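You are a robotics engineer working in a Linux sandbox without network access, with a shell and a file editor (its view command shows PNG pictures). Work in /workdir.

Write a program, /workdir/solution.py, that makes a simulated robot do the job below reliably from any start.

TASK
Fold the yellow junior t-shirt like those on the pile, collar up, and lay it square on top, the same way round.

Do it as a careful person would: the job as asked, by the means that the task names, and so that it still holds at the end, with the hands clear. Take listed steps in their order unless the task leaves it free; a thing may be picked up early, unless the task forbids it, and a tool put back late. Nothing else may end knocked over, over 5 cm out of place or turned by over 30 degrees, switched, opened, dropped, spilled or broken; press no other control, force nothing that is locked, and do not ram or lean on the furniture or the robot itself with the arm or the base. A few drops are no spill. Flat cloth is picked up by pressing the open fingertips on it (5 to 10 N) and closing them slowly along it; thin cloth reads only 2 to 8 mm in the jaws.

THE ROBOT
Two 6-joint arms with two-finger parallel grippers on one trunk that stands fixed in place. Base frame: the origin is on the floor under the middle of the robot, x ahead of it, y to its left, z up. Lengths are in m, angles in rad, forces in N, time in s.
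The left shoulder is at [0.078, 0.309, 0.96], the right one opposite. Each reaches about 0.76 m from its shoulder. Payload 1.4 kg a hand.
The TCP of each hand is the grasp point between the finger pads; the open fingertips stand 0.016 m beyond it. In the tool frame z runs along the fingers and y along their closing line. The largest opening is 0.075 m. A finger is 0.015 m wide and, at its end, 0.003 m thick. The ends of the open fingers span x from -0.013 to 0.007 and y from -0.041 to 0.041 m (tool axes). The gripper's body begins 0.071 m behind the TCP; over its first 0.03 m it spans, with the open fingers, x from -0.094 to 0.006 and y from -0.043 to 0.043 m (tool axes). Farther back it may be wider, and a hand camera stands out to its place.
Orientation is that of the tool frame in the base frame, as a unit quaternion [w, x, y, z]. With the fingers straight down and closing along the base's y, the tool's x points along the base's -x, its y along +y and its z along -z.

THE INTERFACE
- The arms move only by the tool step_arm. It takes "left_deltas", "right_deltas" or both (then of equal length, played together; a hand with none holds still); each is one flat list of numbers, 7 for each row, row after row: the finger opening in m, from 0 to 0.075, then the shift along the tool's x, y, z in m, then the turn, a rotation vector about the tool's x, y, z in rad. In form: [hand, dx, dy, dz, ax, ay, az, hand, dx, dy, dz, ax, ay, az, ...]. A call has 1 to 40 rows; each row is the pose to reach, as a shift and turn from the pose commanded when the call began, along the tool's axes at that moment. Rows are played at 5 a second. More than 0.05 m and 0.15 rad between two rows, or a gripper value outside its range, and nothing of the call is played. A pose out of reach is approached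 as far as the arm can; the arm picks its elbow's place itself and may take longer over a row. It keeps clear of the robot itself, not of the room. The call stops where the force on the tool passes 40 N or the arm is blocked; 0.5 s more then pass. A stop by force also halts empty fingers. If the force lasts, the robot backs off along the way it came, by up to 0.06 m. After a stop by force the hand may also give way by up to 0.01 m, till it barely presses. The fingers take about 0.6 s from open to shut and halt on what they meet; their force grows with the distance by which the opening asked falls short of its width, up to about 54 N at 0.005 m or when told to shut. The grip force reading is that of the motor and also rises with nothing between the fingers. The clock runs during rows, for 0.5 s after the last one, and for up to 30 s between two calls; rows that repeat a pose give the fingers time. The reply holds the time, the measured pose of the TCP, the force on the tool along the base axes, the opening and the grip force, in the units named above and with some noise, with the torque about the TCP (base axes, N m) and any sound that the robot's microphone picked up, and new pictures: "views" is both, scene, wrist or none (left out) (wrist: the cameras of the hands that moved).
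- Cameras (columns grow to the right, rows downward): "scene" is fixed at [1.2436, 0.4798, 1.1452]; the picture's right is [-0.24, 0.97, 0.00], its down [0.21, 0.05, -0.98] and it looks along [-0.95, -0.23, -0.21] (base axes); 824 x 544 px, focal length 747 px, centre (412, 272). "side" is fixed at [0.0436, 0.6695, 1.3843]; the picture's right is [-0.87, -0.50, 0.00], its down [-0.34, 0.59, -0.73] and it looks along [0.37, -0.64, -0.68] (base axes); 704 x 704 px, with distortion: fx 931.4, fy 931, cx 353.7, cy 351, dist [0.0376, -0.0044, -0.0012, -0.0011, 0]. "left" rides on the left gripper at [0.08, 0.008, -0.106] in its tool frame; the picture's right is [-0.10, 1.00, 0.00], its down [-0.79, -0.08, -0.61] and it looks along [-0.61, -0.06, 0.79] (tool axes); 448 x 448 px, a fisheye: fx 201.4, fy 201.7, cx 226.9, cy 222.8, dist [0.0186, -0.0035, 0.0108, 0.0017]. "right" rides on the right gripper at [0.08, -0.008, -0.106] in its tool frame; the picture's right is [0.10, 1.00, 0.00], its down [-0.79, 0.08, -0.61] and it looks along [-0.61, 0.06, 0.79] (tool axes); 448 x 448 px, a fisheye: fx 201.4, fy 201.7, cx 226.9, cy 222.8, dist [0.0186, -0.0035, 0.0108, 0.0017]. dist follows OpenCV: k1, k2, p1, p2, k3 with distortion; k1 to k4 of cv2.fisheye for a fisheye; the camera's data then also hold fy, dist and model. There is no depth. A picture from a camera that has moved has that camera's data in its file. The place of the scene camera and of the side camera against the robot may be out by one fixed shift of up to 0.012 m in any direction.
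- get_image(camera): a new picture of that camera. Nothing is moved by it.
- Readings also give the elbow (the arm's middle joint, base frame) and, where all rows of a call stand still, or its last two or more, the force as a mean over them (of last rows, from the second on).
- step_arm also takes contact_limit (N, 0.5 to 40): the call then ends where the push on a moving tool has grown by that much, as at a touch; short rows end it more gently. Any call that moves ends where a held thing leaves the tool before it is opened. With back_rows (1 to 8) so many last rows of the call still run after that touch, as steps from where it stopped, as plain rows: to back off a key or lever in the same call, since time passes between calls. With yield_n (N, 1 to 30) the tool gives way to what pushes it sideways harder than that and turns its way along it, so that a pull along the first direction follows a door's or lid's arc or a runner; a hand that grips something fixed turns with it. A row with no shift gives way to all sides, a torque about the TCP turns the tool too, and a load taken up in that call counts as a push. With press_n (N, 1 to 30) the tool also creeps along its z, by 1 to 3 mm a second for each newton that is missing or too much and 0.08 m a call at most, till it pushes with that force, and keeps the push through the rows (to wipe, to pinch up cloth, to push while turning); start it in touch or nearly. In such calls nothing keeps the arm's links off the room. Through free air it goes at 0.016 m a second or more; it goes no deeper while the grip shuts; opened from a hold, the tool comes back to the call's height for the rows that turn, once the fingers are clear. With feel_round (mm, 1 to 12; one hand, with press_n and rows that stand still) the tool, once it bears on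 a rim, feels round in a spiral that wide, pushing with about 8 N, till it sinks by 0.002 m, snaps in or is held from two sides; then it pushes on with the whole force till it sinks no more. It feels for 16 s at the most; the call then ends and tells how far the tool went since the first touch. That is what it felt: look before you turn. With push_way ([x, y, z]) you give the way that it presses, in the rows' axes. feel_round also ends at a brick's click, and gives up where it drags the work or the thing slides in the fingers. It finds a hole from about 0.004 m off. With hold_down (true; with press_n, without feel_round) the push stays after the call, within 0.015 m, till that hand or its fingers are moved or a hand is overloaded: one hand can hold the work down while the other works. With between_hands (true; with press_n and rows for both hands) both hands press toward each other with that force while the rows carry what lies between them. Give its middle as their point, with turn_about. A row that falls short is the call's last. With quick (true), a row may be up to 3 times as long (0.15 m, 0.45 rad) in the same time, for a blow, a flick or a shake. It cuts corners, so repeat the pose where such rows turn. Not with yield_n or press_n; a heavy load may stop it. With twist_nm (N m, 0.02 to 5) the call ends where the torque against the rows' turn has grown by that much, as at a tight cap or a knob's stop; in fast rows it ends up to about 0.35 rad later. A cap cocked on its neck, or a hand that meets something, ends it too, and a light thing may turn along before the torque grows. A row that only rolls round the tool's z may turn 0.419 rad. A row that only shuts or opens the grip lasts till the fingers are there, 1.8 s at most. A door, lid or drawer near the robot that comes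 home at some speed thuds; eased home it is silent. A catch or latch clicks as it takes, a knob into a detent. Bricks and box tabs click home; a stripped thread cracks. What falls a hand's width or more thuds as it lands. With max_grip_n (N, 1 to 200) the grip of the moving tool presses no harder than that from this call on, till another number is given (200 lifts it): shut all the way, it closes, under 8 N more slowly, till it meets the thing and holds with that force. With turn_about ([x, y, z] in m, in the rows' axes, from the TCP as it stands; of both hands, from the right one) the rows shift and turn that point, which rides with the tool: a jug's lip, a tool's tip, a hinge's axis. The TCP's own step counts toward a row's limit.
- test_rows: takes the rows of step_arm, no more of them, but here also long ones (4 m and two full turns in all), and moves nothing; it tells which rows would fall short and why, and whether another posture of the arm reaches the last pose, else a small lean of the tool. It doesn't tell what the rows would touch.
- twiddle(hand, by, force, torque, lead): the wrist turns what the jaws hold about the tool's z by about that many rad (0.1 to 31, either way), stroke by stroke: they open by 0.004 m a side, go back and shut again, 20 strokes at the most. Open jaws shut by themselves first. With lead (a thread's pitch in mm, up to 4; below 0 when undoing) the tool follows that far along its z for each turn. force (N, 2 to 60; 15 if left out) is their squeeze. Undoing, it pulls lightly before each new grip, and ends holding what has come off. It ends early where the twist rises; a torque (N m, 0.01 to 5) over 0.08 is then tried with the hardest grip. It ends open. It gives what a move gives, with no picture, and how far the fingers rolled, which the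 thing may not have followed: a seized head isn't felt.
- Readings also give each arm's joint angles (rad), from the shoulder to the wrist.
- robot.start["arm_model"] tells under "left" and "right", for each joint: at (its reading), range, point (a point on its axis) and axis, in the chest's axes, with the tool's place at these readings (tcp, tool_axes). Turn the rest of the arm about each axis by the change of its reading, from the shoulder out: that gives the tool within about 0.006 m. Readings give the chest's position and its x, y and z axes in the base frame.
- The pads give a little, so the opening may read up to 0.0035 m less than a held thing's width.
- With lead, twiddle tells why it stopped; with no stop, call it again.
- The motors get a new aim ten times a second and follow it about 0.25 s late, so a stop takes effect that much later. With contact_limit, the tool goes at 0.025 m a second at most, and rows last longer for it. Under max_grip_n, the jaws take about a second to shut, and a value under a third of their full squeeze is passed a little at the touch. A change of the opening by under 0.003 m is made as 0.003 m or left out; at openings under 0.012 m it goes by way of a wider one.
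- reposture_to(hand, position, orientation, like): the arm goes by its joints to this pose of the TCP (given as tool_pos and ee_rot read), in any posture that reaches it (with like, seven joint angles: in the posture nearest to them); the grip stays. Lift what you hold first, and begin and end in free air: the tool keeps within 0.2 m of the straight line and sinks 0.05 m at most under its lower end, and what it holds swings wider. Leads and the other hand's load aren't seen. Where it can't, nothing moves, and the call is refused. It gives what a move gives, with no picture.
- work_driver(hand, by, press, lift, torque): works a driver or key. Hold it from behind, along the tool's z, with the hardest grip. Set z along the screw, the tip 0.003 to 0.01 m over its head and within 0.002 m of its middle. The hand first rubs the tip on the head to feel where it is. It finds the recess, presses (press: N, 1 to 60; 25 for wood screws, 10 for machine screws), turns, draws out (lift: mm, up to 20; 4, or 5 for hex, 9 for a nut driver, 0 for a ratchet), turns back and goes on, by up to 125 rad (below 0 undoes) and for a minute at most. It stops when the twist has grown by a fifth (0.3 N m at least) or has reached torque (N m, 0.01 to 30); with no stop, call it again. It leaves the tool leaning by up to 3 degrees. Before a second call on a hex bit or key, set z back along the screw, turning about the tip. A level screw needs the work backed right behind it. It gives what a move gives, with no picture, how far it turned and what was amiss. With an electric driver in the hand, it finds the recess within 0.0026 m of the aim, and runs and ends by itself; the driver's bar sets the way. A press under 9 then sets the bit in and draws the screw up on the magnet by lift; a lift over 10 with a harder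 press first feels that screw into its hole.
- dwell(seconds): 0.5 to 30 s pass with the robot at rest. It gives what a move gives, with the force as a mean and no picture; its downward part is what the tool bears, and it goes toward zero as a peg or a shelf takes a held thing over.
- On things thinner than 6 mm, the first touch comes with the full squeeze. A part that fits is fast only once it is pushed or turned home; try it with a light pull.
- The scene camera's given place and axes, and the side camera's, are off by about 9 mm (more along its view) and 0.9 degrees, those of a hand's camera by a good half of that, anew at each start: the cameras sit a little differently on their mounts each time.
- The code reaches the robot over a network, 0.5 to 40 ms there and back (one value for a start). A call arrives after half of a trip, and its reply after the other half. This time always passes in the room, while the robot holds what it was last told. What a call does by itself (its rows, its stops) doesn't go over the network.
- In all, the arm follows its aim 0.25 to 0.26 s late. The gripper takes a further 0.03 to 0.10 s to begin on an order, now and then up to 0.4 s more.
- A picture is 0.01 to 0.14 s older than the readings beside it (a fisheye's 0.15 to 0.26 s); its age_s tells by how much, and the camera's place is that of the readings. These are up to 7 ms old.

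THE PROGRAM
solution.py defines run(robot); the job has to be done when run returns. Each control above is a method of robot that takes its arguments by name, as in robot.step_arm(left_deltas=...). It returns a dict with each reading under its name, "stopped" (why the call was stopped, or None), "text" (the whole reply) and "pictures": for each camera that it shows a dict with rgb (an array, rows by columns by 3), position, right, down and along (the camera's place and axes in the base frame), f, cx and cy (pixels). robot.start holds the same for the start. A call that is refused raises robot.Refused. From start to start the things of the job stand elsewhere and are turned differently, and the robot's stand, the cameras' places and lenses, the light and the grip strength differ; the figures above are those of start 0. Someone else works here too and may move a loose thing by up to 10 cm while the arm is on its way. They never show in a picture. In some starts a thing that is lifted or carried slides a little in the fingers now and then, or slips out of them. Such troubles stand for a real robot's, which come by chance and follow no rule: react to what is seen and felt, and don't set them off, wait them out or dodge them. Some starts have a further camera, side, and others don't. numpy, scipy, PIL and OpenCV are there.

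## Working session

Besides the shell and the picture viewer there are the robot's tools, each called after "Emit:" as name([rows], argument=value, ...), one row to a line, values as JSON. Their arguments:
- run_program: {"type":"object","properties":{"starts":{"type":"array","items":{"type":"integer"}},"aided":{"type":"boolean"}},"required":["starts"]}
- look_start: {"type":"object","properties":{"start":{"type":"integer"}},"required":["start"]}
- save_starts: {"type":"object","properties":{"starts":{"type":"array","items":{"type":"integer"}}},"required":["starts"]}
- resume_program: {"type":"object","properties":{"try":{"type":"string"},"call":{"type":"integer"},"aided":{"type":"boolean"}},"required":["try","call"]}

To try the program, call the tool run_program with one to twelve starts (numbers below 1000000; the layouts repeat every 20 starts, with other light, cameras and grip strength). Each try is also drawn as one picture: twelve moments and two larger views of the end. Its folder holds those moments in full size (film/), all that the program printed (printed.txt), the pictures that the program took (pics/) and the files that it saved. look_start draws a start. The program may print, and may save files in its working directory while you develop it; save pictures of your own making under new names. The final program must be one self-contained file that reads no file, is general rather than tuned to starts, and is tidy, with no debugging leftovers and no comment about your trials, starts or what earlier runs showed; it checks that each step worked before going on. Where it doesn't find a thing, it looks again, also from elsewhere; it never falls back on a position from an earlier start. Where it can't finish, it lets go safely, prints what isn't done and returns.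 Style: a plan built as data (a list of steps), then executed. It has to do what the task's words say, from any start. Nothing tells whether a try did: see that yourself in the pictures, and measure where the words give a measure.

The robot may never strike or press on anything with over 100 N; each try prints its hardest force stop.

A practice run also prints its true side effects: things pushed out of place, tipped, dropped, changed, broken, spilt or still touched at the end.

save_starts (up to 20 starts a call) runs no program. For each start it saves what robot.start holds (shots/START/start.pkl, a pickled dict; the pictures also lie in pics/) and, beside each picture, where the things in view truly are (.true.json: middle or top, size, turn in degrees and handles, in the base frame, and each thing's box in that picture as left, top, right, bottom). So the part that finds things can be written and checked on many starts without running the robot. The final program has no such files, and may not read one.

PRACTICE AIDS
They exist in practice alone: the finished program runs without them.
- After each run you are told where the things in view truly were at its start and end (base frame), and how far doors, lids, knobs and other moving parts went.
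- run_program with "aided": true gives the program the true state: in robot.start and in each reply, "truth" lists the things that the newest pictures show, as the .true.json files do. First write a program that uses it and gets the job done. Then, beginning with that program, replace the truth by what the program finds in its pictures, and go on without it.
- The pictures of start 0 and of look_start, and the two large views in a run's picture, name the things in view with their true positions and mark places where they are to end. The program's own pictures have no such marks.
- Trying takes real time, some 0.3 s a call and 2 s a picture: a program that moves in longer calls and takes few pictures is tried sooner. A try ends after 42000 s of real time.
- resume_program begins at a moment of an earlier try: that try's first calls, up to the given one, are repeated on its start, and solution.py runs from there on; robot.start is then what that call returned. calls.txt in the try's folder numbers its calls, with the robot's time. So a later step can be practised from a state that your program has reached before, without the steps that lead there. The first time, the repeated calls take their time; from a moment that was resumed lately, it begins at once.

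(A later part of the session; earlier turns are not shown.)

Emit:
run_program(starts=[600,601,602,603,604,605,606,607,608,609,610,611])

```text
start 600: the program ran to its end; ended at 1505 s after 758 calls; force stops 1, the hardest at 40 N; side effects: none; picture: runs/130_start600/film.png
truly, at the start (base frame, m): yellow junior t-shirt middle [0.365, 0.343, 0.77], its own corners (two of the hem, then the upper outer ends) [[0.351, 0.309, 0.742], [0.388, 0.338, 0.742], [0.456, 0.342, 0.741], [0.277, 0.381, 0.741]], the middle of its top edge [0.379, 0.406, 0.741], 21% lying open; folded yellow t-shirt middle [0.538, 0.168, 0.792], turned -35.0 degrees; folded yellow t-shirt middle [0.534, 0.172, 0.771], turned -33.0 degrees; folded yellow t-shirt middle [0.542, 0.174, 0.75], turned -36.0 degrees
truly, at the end (base frame, m): yellow junior t-shirt middle [0.62, -0.017, 0.753], its own corners (two of the hem, then the upper outer ends) [[0.629, 0.089, 0.749], [0.695, -0.076, 0.741], [0.722, -0.176, 0.741], [0.628, 0.097, 0.761]], the middle of its top edge [0.71, 0.065, 0.746], 38% lying open; folded yellow t-shirt middle [0.546, 0.166, 0.792], turned -46.0 degrees; folded yellow t-shirt middle [0.548, 0.168, 0.771], turned -45.0 degrees; folded yellow t-shirt middle [0.544, 0.172, 0.75], turned -39.0 degrees
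Could not fold its sides under and lay it on the pile: the shirt is not folded in half
Could not fold its sides under and lay it on the pile: the shirt is not folded in half
Could not make room to spread the shirt: a move ended early (stopped in row 1 (left hand): the force on the tool passed its limit at 40 N (the readings are from after the stop); the commanded pose is now the measured one)
Could not open the shirt out: a hand got too little cloth or too much
Could not open the shirt out: a hand got too little cloth or too much
Could not open the shirt out: a hand got too little cloth or too much
Could not open the shirt out: a hand got too little cloth or too much
Not done: open the shirt out; spread the shirt flat; make room to fold it; fold the shirt in half; have all of it on the table; have the pile where both hands reach it; fold its sides under and lay it on the pile; pat the folded shirt even

start 601: the program ran to its end; ended at 480 s after 193 calls; force stops 0; side effects: none; picture: runs/130_start601/film.png
truly, at the start (base frame, m): yellow junior t-shirt middle [0.387, -0.19, 0.77], its own corners (two of the hem, then the upper outer ends) [[0.351, -0.183, 0.742], [0.386, -0.215, 0.742], [0.403, -0.28, 0.741], [0.408, -0.097, 0.741]], the middle of its top edge [0.452, -0.192, 0.741], 21% lying open; folded yellow t-shirt middle [0.47, -0.466, 0.792], turned -83.0 degrees; folded yellow t-shirt middle [0.471, -0.461, 0.771], turned -82.0 degrees; folded yellow t-shirt middle [0.478, -0.468, 0.75], turned -85.0 degrees
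truly, at the end (base frame, m): yellow junior t-shirt middle [0.446, -0.467, 0.813], its own corners (two of the hem, then the upper outer ends) [[0.53, -0.424, 0.804], [0.523, -0.49, 0.805], [0.47, -0.446, 0.803], [0.482, -0.501, 0.811]], the middle of its top edge [0.567, -0.45, 0.803], 31% lying open; folded yellow t-shirt middle [0.453, -0.468, 0.792], turned -86.0 degrees; folded yellow t-shirt middle [0.455, -0.465, 0.771], turned -85.0 degrees; folded yellow t-shirt middle [0.457, -0.468, 0.75], turned -86.0 degrees
The shirt lies folded on the pile.

start 602: the program ran to its end; ended at 443 s after 184 calls; force stops 0; side effects: none; picture: runs/130_start602/film.png
truly, at the start (base frame, m): yellow junior t-shirt middle [0.389, 0.029, 0.77], its own corners (two of the hem, then the upper outer ends) [[0.353, 0.024, 0.742], [0.397, 0.006, 0.742], [0.436, -0.049, 0.741], [0.376, 0.124, 0.741]], the middle of its top edge [0.451, 0.051, 0.741], 20% lying open; folded yellow t-shirt middle [0.436, -0.319, 0.792], turned -114.0 degrees; folded yellow t-shirt middle [0.433, -0.317, 0.771], turned -113.0 degrees; folded yellow t-shirt middle [0.436, -0.323, 0.75], turned -115.0 degrees
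truly, at the end (base frame, m): yellow junior t-shirt middle [0.432, -0.309, 0.814], its own corners (two of the hem, then the upper outer ends) [[0.529, -0.316, 0.804], [0.477, -0.359, 0.804], [0.453, -0.32, 0.803], [0.45, -0.356, 0.816]], the middle of its top edge [0.538, -0.365, 0.804], 31% lying open; folded yellow t-shirt middle [0.436, -0.311, 0.792], turned -120.0 degrees; folded yellow t-shirt middle [0.434, -0.307, 0.771], turned -119.0 degrees; folded yellow t-shirt middle [0.435, -0.311, 0.75], turned -120.0 degrees
The shirt lies folded on the pile.

start 603: the program ran to its end; ended at 475 s after 204 calls; force stops 0; side effects: none; picture: runs/130_start603/film.png
truly, at the start (base frame, m): yellow junior t-shirt middle [0.59, -0.16, 0.77], its own corners (two of the hem, then the upper outer ends) [[0.555, -0.171, 0.742], [0.601, -0.181, 0.742], [0.648, -0.231, 0.741], [0.563, -0.068, 0.741]], the middle of its top edge [0.648, -0.13, 0.741], 21% lying open; folded yellow t-shirt middle [0.514, -0.533, 0.792], turned -102.0 degrees; folded yellow t-shirt middle [0.512, -0.54, 0.771], turned -101.0 degrees; folded yellow t-shirt middle [0.517, -0.545, 0.75], turned -103.0 degrees
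truly, at the end (base frame, m): yellow junior t-shirt middle [0.498, -0.526, 0.813], its own corners (two of the hem, then the upper outer ends) [[0.583, -0.519, 0.812], [0.572, -0.579, 0.804], [0.526, -0.5, 0.803], [0.522, -0.567, 0.812]], the middle of its top edge [0.615, -0.546, 0.802], 31% lying open; folded yellow t-shirt middle [0.5, -0.525, 0.792], turned -99.0 degrees; folded yellow t-shirt middle [0.499, -0.532, 0.771], turned -98.0 degrees; folded yellow t-shirt middle [0.504, -0.535, 0.75], turned -98.0 degrees
The shirt lies folded on the pile.

start 604: the program ran to its end; ended at 473 s after 205 calls; force stops 0; side effects: none; picture: runs/130_start604/film.png
truly, at the start (base frame, m): yellow junior t-shirt middle [0.45, 0.074, 0.77], its own corners (two of the hem, then the upper outer ends) [[0.423, 0.049, 0.742], [0.469, 0.059, 0.742], [0.532, 0.033, 0.741], [0.387, 0.146, 0.741]], the middle of its top edge [0.49, 0.125, 0.741], 20% lying open
truly, at the end (base frame, m): yellow junior t-shirt middle [0.676, -0.096, 0.813], its own corners (two of the hem, then the upper outer ends) [[0.693, -0.017, 0.807], [0.732, -0.08, 0.811], [0.699, -0.071, 0.803], [0.718, -0.1, 0.814]], the middle of its top edge [0.752, 0.011, 0.803], 33% lying open; folded yellow t-shirt middle [0.684, -0.087, 0.792], turned -45.0 degrees; folded yellow t-shirt middle [0.686, -0.086, 0.771], turned -43.0 degrees; folded yellow t-shirt middle [0.693, -0.086, 0.75], turned -44.0 degrees
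The shirt lies folded on the pile.

start 605: the program ran to its end; ended at 445 s after 179 calls; force stops 0; side effects: none; picture: runs/130_start605/film.png
truly, at the start (base frame, m): yellow junior t-shirt middle [0.426, -0.106, 0.77], its own corners (two of the hem, then the upper outer ends) [[0.39, -0.107, 0.742], [0.432, -0.129, 0.742], [0.464, -0.189, 0.741], [0.423, -0.01, 0.741]], the middle of its top edge [0.49, -0.091, 0.741], 21% lying open; folded yellow t-shirt middle [0.467, -0.351, 0.792], turned -78.0 degrees; folded yellow t-shirt middle [0.467, -0.347, 0.771], turned -77.0 degrees; folded yellow t-shirt middle [0.475, -0.35, 0.75], turned -80.0 degrees
truly, at the end (base frame, m): yellow junior t-shirt middle [0.461, -0.352, 0.813], its own corners (two of the hem, then the upper outer ends) [[0.524, -0.299, 0.807], [0.538, -0.361, 0.804], [0.479, -0.335, 0.803], [0.513, -0.376, 0.814]], the middle of its top edge [0.582, -0.331, 0.804], 31% lying open; folded yellow t-shirt middle [0.472, -0.35, 0.792], turned -82.0 degrees; folded yellow t-shirt middle [0.473, -0.345, 0.771], turned -81.0 degrees; folded yellow t-shirt middle [0.478, -0.348, 0.75], turned -81.0 degrees
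The shirt lies folded on the pile.

start 606: the program ran to its end; ended at 522 s after 223 calls; force stops 0; side effects: none; picture: runs/130_start606/film.png
truly, at the start (base frame, m): yellow junior t-shirt middle [0.441, 0.092, 0.77], its own corners (two of the hem, then the upper outer ends) [[0.41, 0.074, 0.742], [0.457, 0.073, 0.742], [0.513, 0.035, 0.741], [0.395, 0.176, 0.741]], the middle of its top edge [0.491, 0.134, 0.741], 21% lying open
truly, at the end (base frame, m): yellow junior t-shirt middle [0.677, 0.004, 0.813], its own corners (two of the hem, then the upper outer ends) [[0.732, 0.091, 0.809], [0.729, 0.008, 0.805], [0.688, -0.001, 0.81], [0.707, 0.033, 0.82]], the middle of its top edge [0.782, 0.068, 0.804], 32% lying open; folded yellow t-shirt middle [0.688, 0.013, 0.792], turned -61.0 degrees; folded yellow t-shirt middle [0.69, 0.009, 0.771], turned -60.0 degrees; folded yellow t-shirt middle [0.696, 0.007, 0.75], turned -60.0 degrees
The shirt lies folded on the pile.

start 607: the program ran to its end; ended at 489 s after 212 calls; force stops 0; side effects: none; picture: runs/130_start607/film.png
truly, at the start (base frame, m): yellow junior t-shirt middle [0.558, 0.028, 0.77], its own corners (two of the hem, then the upper outer ends) [[0.527, 0.009, 0.742], [0.574, 0.01, 0.742], [0.632, -0.026, 0.741], [0.509, 0.11, 0.741]], the middle of its top edge [0.606, 0.072, 0.741], 20% lying open; folded yellow t-shirt middle [0.557, -0.33, 0.792], turned -103.0 degrees; folded yellow t-shirt middle [0.555, -0.336, 0.771], turned -102.0 degrees
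truly, at the end (base frame, m): yellow junior t-shirt middle [0.551, -0.331, 0.815], its own corners (two of the hem, then the upper outer ends) [[0.643, -0.287, 0.804], [0.618, -0.381, 0.804], [0.555, -0.336, 0.803], [0.616, -0.276, 0.812]], the middle of its top edge [0.673, -0.357, 0.802], 32% lying open; folded yellow t-shirt middle [0.557, -0.329, 0.792], turned -102.0 degrees; folded yellow t-shirt middle [0.555, -0.336, 0.771], turned -101.0 degrees; folded yellow t-shirt middle [0.557, -0.339, 0.75], turned -101.0 degrees
The shirt lies folded on the pile.

start 608: the program ran to its end; ended at 479 s after 209 calls; force stops 0; side effects: none; picture: runs/130_start608/film.png
truly, at the start (base frame, m): yellow junior t-shirt middle [0.572, -0.162, 0.77], its own corners (two of the hem, then the upper outer ends) [[0.536, -0.16, 0.742], [0.575, -0.186, 0.742], [0.602, -0.248, 0.741], [0.578, -0.066, 0.741]], the middle of its top edge [0.637, -0.153, 0.741], 21% lying open; folded yellow t-shirt middle [0.553, -0.465, 0.792], turned -115.0 degrees; folded yellow t-shirt middle [0.55, -0.461, 0.771], turned -114.0 degrees; folded yellow t-shirt middle [0.553, -0.468, 0.75], turned -117.0 degrees
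truly, at the end (base frame, m): yellow junior t-shirt middle [0.543, -0.476, 0.813], its own corners (two of the hem, then the upper outer ends) [[0.633, -0.495, 0.805], [0.583, -0.514, 0.805], [0.561, -0.477, 0.803], [0.563, -0.53, 0.819]], the middle of its top edge [0.654, -0.531, 0.804], 32% lying open; folded yellow t-shirt middle [0.56, -0.478, 0.792], turned -120.0 degrees; folded yellow t-shirt middle [0.557, -0.474, 0.771], turned -119.0 degrees; folded yellow t-shirt middle [0.558, -0.479, 0.75], turned -119.0 degrees
The shirt lies folded on the pile.

start 609: the program ran to its end; ended at 434 s after 177 calls; force stops 0; side effects: none; picture: runs/130_start609/film.png
truly, at the start (base frame, m): yellow junior t-shirt middle [0.399, -0.022, 0.77], its own corners (two of the hem, then the upper outer ends) [[0.367, -0.041, 0.742], [0.415, -0.041, 0.742], [0.471, -0.079, 0.741], [0.352, 0.061, 0.741]], the middle of its top edge [0.449, 0.019, 0.741], 21% lying open; folded yellow t-shirt middle [0.393, -0.268, 0.792], turned -77.0 degrees; folded yellow t-shirt middle [0.393, -0.265, 0.771], turned -76.0 degrees; folded yellow t-shirt middle [0.4, -0.268, 0.75], turned -78.0 degrees
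truly, at the end (base frame, m): yellow junior t-shirt middle [0.384, -0.268, 0.815], its own corners (two of the hem, then the upper outer ends) [[0.455, -0.197, 0.805], [0.442, -0.257, 0.804], [0.415, -0.248, 0.803], [0.42, -0.289, 0.817]], the middle of its top edge [0.5, -0.249, 0.804], 29% lying open; folded yellow t-shirt middle [0.39, -0.266, 0.792], turned -81.0 degrees; folded yellow t-shirt middle [0.391, -0.261, 0.771], turned -80.0 degrees; folded yellow t-shirt middle [0.393, -0.263, 0.75], turned -82.0 degrees
The shirt lies folded on the pile.

start 610: the program ran to its end; ended at 402 s after 168 calls; force stops 0; side effects: none; picture: runs/130_start610/film.png
truly, at the start (base frame, m): yellow junior t-shirt middle [0.37, -0.038, 0.77], its own corners (two of the hem, then the upper outer ends) [[0.334, -0.039, 0.742], [0.374, -0.062, 0.742], [0.405, -0.123, 0.741], [0.371, 0.057, 0.741]], the middle of its top edge [0.434, -0.027, 0.741], 20% lying open; folded yellow t-shirt middle [0.43, -0.311, 0.792], turned -92.0 degrees; folded yellow t-shirt middle [0.429, -0.311, 0.771], turned -91.0 degrees; folded yellow t-shirt middle [0.434, -0.319, 0.75], turned -93.0 degrees
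truly, at the end (base frame, m): yellow junior t-shirt middle [0.424, -0.315, 0.815], its own corners (two of the hem, then the upper outer ends) [[0.488, -0.263, 0.808], [0.487, -0.338, 0.81], [0.442, -0.293, 0.803], [0.462, -0.343, 0.814]], the middle of its top edge [0.549, -0.321, 0.804], 32% lying open; folded yellow t-shirt middle [0.434, -0.314, 0.792], turned -94.0 degrees; folded yellow t-shirt middle [0.434, -0.316, 0.771], turned -93.0 degrees; folded yellow t-shirt middle [0.437, -0.322, 0.75], turned -93.0 degrees
The shirt lies folded on the pile.

start 611: the program ran to its end; ended at 468 s after 198 calls; force stops 0; side effects: none; picture: runs/130_start611/film.png
truly, at the start (base frame, m): yellow junior t-shirt middle [0.518, -0.159, 0.77], its own corners (two of the hem, then the upper outer ends) [[0.483, -0.168, 0.742], [0.528, -0.18, 0.742], [0.573, -0.231, 0.741], [0.493, -0.066, 0.741]], the middle of its top edge [0.577, -0.13, 0.741], 21% lying open; folded yellow t-shirt middle [0.543, -0.444, 0.792], turned -59.0 degrees; folded yellow t-shirt middle [0.541, -0.449, 0.771], turned -58.0 degrees; folded yellow t-shirt middle [0.549, -0.45, 0.75], turned -61.0 degrees
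truly, at the end (base frame, m): yellow junior t-shirt middle [0.548, -0.446, 0.813], its own corners (two of the hem, then the upper outer ends) [[0.603, -0.378, 0.804], [0.625, -0.428, 0.81], [0.579, -0.414, 0.803], [0.584, -0.474, 0.813]], the middle of its top edge [0.64, -0.365, 0.804], 31% lying open; folded yellow t-shirt middle [0.545, -0.43, 0.792], turned -59.0 degrees; folded yellow t-shirt middle [0.543, -0.435, 0.771], turned -58.0 degrees; folded yellow t-shirt middle [0.548, -0.433, 0.75], turned -56.0 degrees; junior price sign middle [0.95, -0.57, 0.805], turned -90.0 degrees
The shirt lies folded on the pile.
```

```bash
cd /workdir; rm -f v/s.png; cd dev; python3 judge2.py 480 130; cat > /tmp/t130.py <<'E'
import numpy as np
D={601:([.446,-.467],[.567,-.45,.803],[.453,-.468],-86),602:([.432,-.309],[.538,-.365,.804],[.436,-.311],-120),603:([.498,-.526],[.615,-.546,.802],[.5,-.525],-99),
604:([.676,-.096],[.752,.011,.803],[.684,-.087],-45),605:([.461,-.352],[.582,-.331,.804],[.472,-.35],-82),606:([.677,.004],[.782,.068,.804],[.688,.013],-61),
607:([.551,-.331],[.673,-.357,.802],[.557,-.329],-102),608:([.543,-.476],[.654,-.531,.804],[.56,-.478],-120),609:([.384,-.268],[.5,-.249,.804],[.39,-.266],-81),
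610:([.424,-.315],[.549,-.321,.804],[.434,-.314],-94),611:([.548,-.446],[.64,-.365,.804],[.545,-.43],-59)}
for s,(m,n,p,t) in D.items():
    h=np.radians(t+90); R=np.array([[np.cos(h),np.sin(h)],[-np.sin(h),np.cos(h)]])
    a=R@(np.array(m)-p)*1e3; b=R@(np.array(n[:2])-p)*1e3
    print(s,'middle',a.round(),'neck',b.round(),n[2],'turn %.0f'%np.degrees(np.arctan2(*(b-a)[::-1])))
E
python3 /tmp/t130.py; ls ../v/s.png
```

```text
600 [0.68 235x251] [0.85 212x179] [1.04 213x250] [1.50 241x249] green/flag 1.552
601 [0.59 237x197] [0.70 219x196] [0.73 219x196] [0.97 231x198] [1.21 217x193] green/flag 1.613
602 [0.49 230x199] [0.65 239x205] [1.00 238x197] [1.54 226x195] [1.68 229x192] green/flag 1.545
603 [0.47 217x202] [0.67 216x199] [0.84 221x204] [0.87 218x200] [1.22 228x215] green/flag 1.635
604 [0.66 277x234] [0.86 277x241] [0.87 277x242] [1.21 231x228] [1.52 230x217] green/flag 1.543
605 [0.64 228x197] [0.70 249x207] [0.97 228x204] [1.34 234x195] [1.55 229x198] green/flag 1.521
606 [0.85 267x222] [1.21 226x213] [1.24 240x218] [1.36 226x211] [1.50 234x210] green/flag 1.609
607 [0.68 266x222] [0.70 238x215] [0.78 239x218] [0.87 245x214] [0.90 244x227] green/flag 1.479
608 [0.19 245x202] [0.38 244x202] [0.67 248x213] [0.73 241x214] [1.40 248x204] green/flag 1.532
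609 [0.66 224x198] [0.71 232x202] [0.87 246x209] [0.89 236x200] [1.33 239x210] green/flag 1.576
610 [0.74 235x199] [0.75 267x201] [0.75 240x197] [0.89 236x209] [1.22 240x197] green/flag 1.594
611 [0.66 236x207] [0.77 229x194] [0.85 246x192] [1.05 231x198] [1.19 231x199] green/flag 1.554
601 middle [-7.  1.] neck [115.  10.] 0.803 turn 4
602 middle [-4. -0.] neck [115.   4.] 0.804 turn 2
603 middle [-2. -1.] neck [117.  -3.] 0.802 turn -1
604 middle [-12.  -1.] neck [117.  21.] 0.803 turn 10
605 middle [-11.  -0.] neck [112.   4.] 0.804 turn 2
606 middle [-14.  -3.] neck [109.   3.] 0.804 turn 2
607 middle [-5. -3.] neck [119.  -3.] 0.802 turn -0
608 middle [-16.  -7.] neck [108.   1.] 0.804 turn 4
609 middle [-6. -1.] neck [111.  -0.] 0.804 turn 0
610 middle [-10.  -2.] neck [115.   1.] 0.804 turn 1
611 middle [ -6. -15.] neck [115.   7.] 0.804 turn 10
../v/s.png
```

View /workdir/v/s.png

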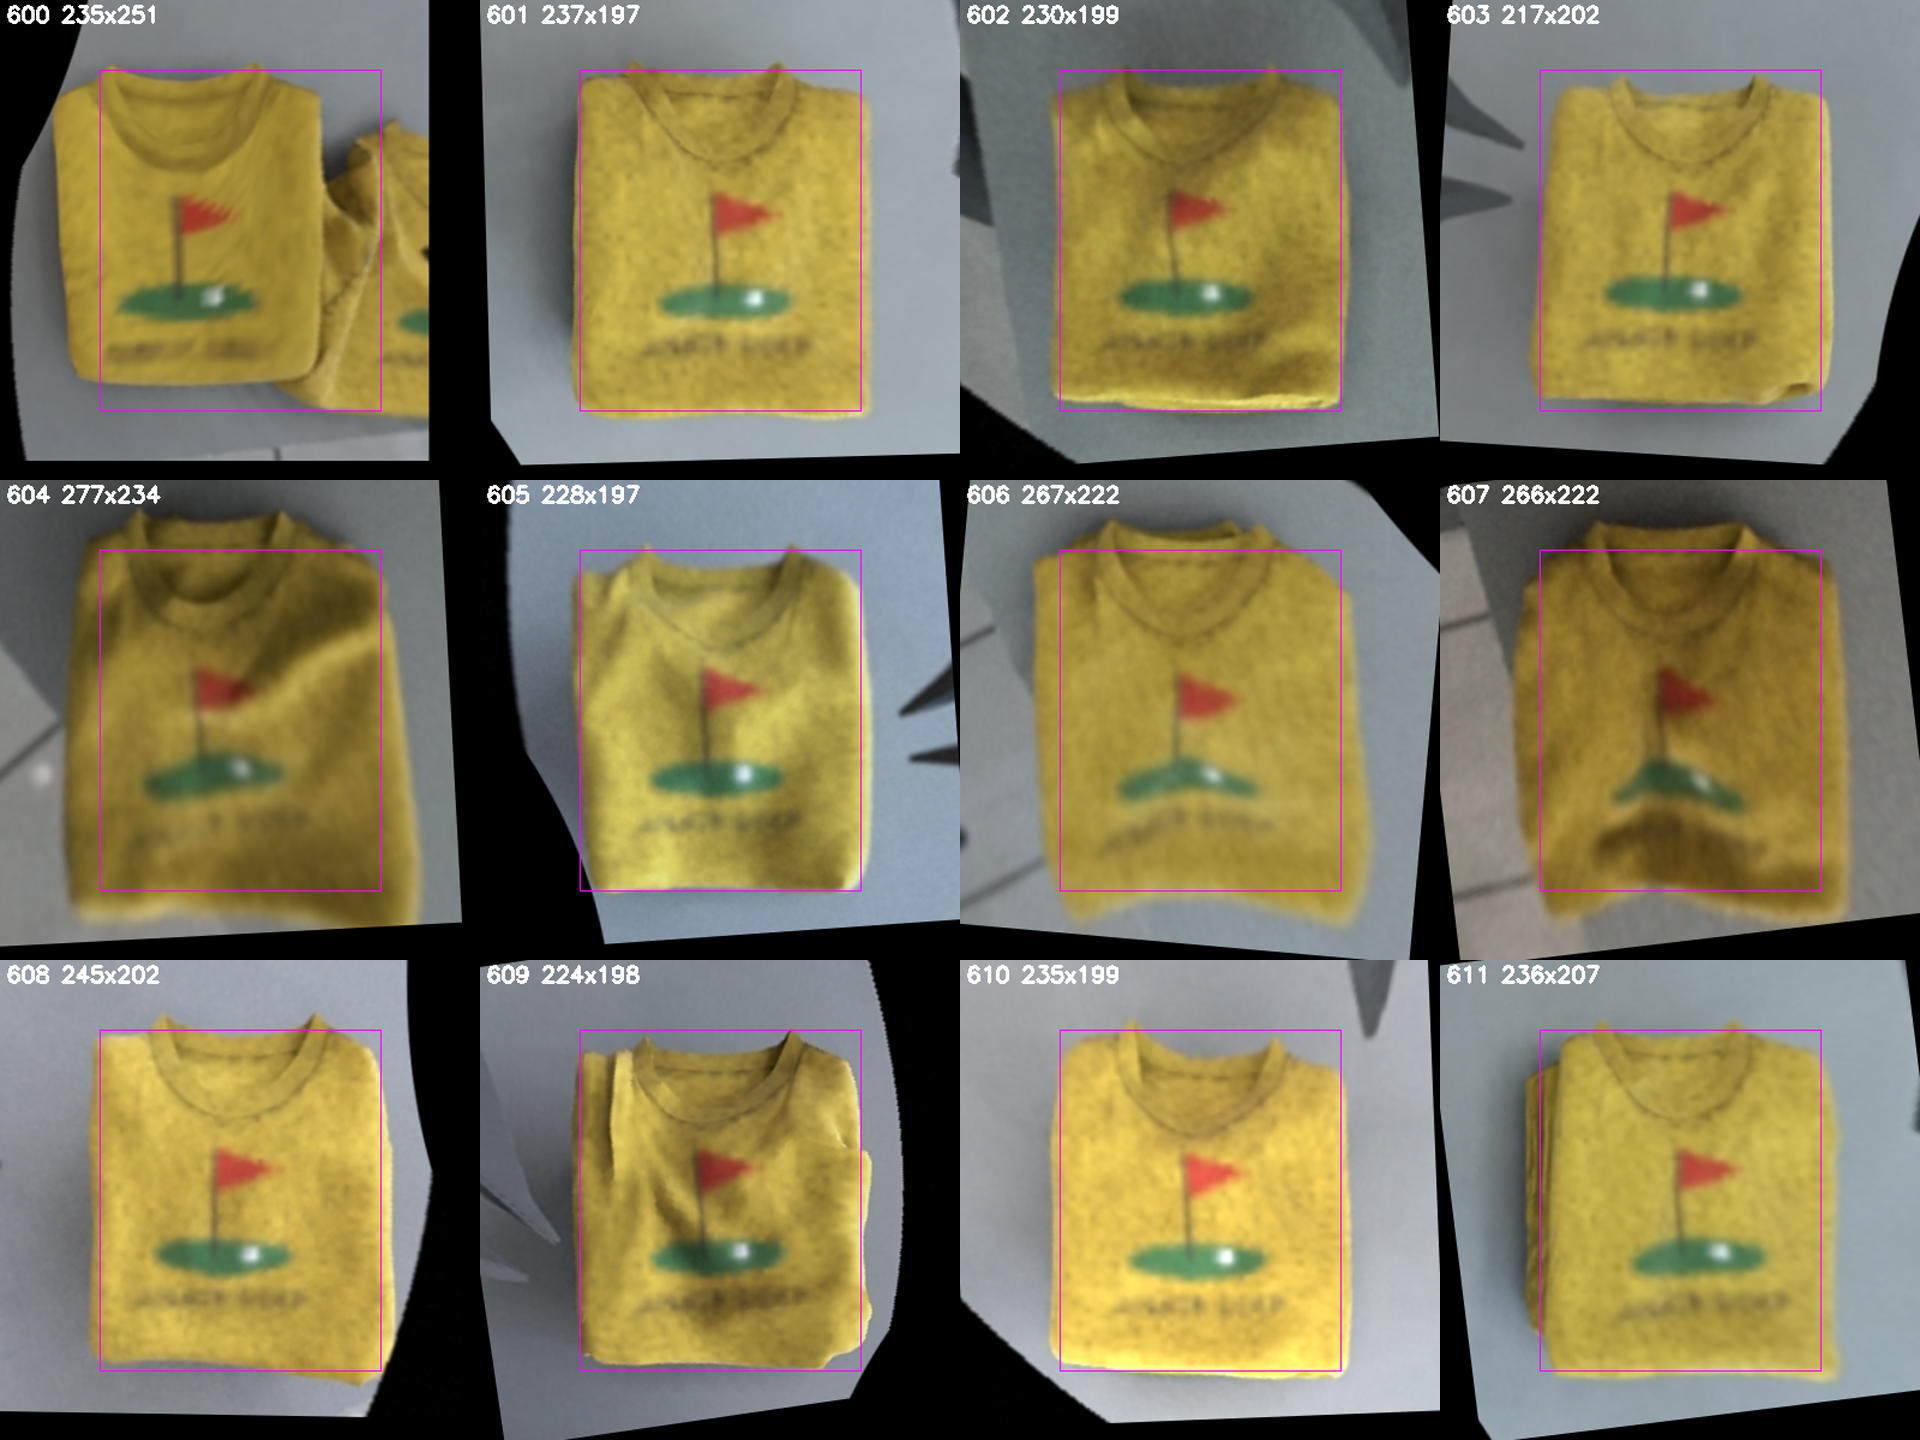

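View /workdir/runs/130_start600/film.png

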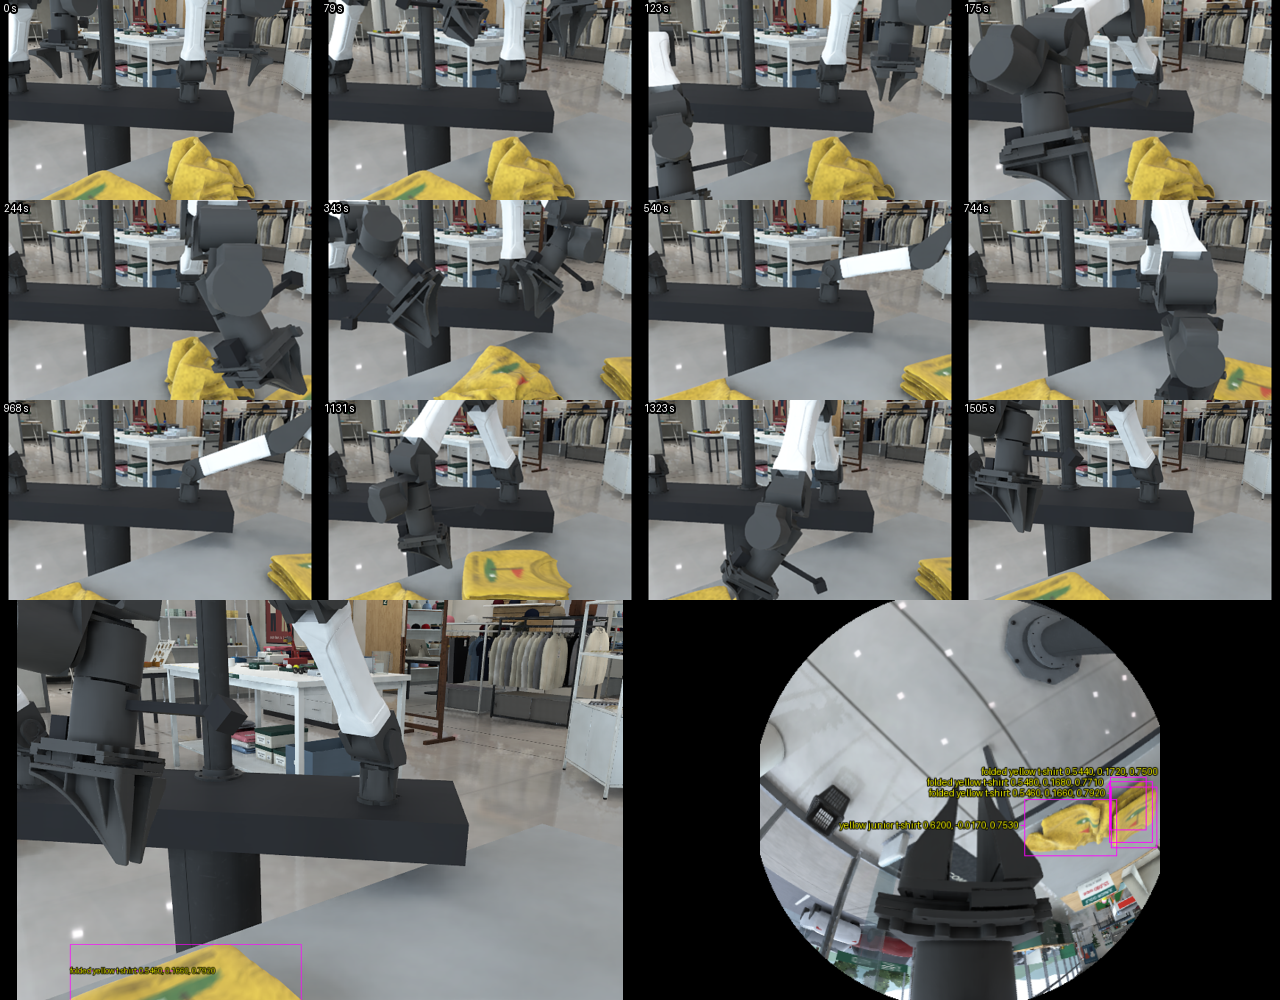

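```bash
cd /workdir; for s in 604 607 609 611 606 608; do echo $s; ls runs/130_start$s/pics | grep png | tail -7 | tr '\n' ' '; ls runs/130_start$s/film | tr '\n' ' '; echo; done; cat dev/raw.py; cat dev/stage.py; wc src/*.py
```

```text
604
210_right.png 211_left.png 211_right.png 227_left.png 227_right.png 243_left.png 243_right.png 00_0s.png 01_32s.png 02_68s.png 03_89s.png 04_108s.png 05_140s.png 06_173s.png 07_219s.png 08_258s.png 09_320s.png 10_382s.png 11_473s.png 
607
205_right.png 220_left.png 220_right.png 234_left.png 234_right.png 250_left.png 250_right.png 00_0s.png 01_32s.png 02_61s.png 03_86s.png 04_105s.png 05_136s.png 06_170s.png 07_219s.png 08_258s.png 09_330s.png 10_393s.png 11_489s.png 
609
179_right.png 180_left.png 180_right.png 196_left.png 196_right.png 211_left.png 211_right.png 00_0s.png 01_22s.png 02_58s.png 03_86s.png 04_103s.png 05_132s.png 06_172s.png 07_205s.png 08_244s.png 09_314s.png 10_370s.png 11_434s.png 
611
189_right.png 204_left.png 204_right.png 219_left.png 219_right.png 234_left.png 234_right.png 00_0s.png 01_22s.png 02_74s.png 03_91s.png 04_111s.png 05_146s.png 06_184s.png 07_229s.png 08_269s.png 09_320s.png 10_402s.png 11_468s.png 
606
214_right.png 230_left.png 230_right.png 245_left.png 245_right.png 261_left.png 261_right.png 00_0s.png 01_33s.png 02_73s.png 03_97s.png 04_121s.png 05_160s.png 06_195s.png 07_243s.png 08_284s.png 09_359s.png 10_429s.png 11_522s.png 
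608
203_right.png 218_left.png 218_right.png 233_left.png 233_right.png 247_left.png 247_right.png 00_0s.png 01_31s.png 02_65s.png 03_87s.png 04_105s.png 05_132s.png 06_174s.png 07_215s.png 08_258s.png 09_326s.png 10_389s.png 11_479s.png 
#!/usr/bin/env python3
"""raw.py size cols run/pic ...: raw pictures"""
import sys,geo,cv2,numpy as np,glob
from PIL import Image
ims=[]
for a in sys.argv[3:]:
    d,ps=a.split('/')
    for p in ps.split(','):
        f=glob.glob(f'/workdir/runs/{d}/pics/{p}*.png')[0]; im=np.array(Image.open(f).convert('RGB'))
        if im.shape[0]==448: im=cv2.resize(im[0:330,60:390],(500,500),interpolation=cv2.INTER_CUBIC)
        cv2.putText(im,d[-3:]+' '+p,(5,20),0,.7,(255,255,255),2); ims.append(im)
geo.sheet(ims,int(sys.argv[2]),'/workdir/v/s.png',int(sys.argv[1]))
#!/usr/bin/env python3
"""stage.py half|flat size RUN [starts]: top view (collar up) of the last look at the half-folded / flat shirt in unaided runs"""
import sys,os,glob
from main import *
import geo
def view(f):
    c=geo.load(f); v=View.__new__(View); v.rgb=c['rgb']; v.position=np.array(c['position'])
    v.lens=Lens(c,Pose(np.zeros(3),np.eye(3))); v.axes=v.lens.mount.frame; v.clear=v.lens.clear>0; v.yellow,v.red,v.green=v.colours(); return v
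ims=[]; what=sys.argv[1]; Z=.753 if what=='half' else .743; n=440; R=.23 if what=='half' else .3; K=int(os.environ.get('K',1))
for d in sorted(glob.glob(f'/workdir/runs/{int(sys.argv[3]):03d}_start*')):
    s=d.split('start')[1]
    if sys.argv[4:] and s not in sys.argv[4:]: continue
    C=[]
    for f in sorted(glob.glob(d+'/pics/*_[lr]*.png'))[::-1]:
        k=int(os.path.basename(f)[:3])
        if C and k<C[0][4]-3: break
        v=view(f)
        for S in prints([v],Z,(.5,.1),.3):
            p=place_of([S],Z); a=np.linspace(R,-R,n); g=np.stack(np.meshgrid(a-(0 if what=='half' else .11),a,[0.],indexing='ij'),-1)[:,:,0]@turn(2,p.heading).T+at(p.middle,Z)
            Y=lambda x,y: v.sample(v.yellow,(at(p.middle,Z)+turn(2,p.heading)@[x,y,0])[None,None])[0,0]>.5
            N=lambda x,y: v.sample(v.clear&~v.yellow,(at(p.middle,Z)+turn(2,p.heading)@[x,y,0])[None,None])[0,0]>.5
            ok=Y(.04,.15) and Y(.04,-.15) and (N(-.2,0) if what=='half' else Y(-.25,0))
            if ok:
                clear=v.sample(v.clear,g)[60:-60,40:-40].mean(); C.append((length(at(v.position-p.middle,0))+3*(1-clear),f,v,g,k))
    for _,f,v,g,k in sorted(C,key=lambda c:c[0])[:K]:
        im=v.sample(v.rgb,g).astype('u1'); im=np.clip(im*(150/np.median(im[n//2-40:n//2+40,n//2-60:n//2+60,0])),0,255).astype('u1')
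        cv2.putText(im,'%s %s'%(s,os.path.basename(f)[:5]),(5,18),0,.6,(255,255,255),2); ims.append(im)
geo.sheet(ims,4,'/workdir/v/s.png',int(sys.argv[2]))
  104   484  3461 src/a_head.py
  460  3119 25595 src/b_arm.py
  247  1532 13493 src/c_view.py
  231  1391 11846 src/d_find.py
  181  1481 11626 src/e_push.py
  157  1171  9108 src/f_site.py
  419  2463 22707 src/g_job.py
   50   246  2083 src/h_plan.py
 1849 11887 99919 total
```

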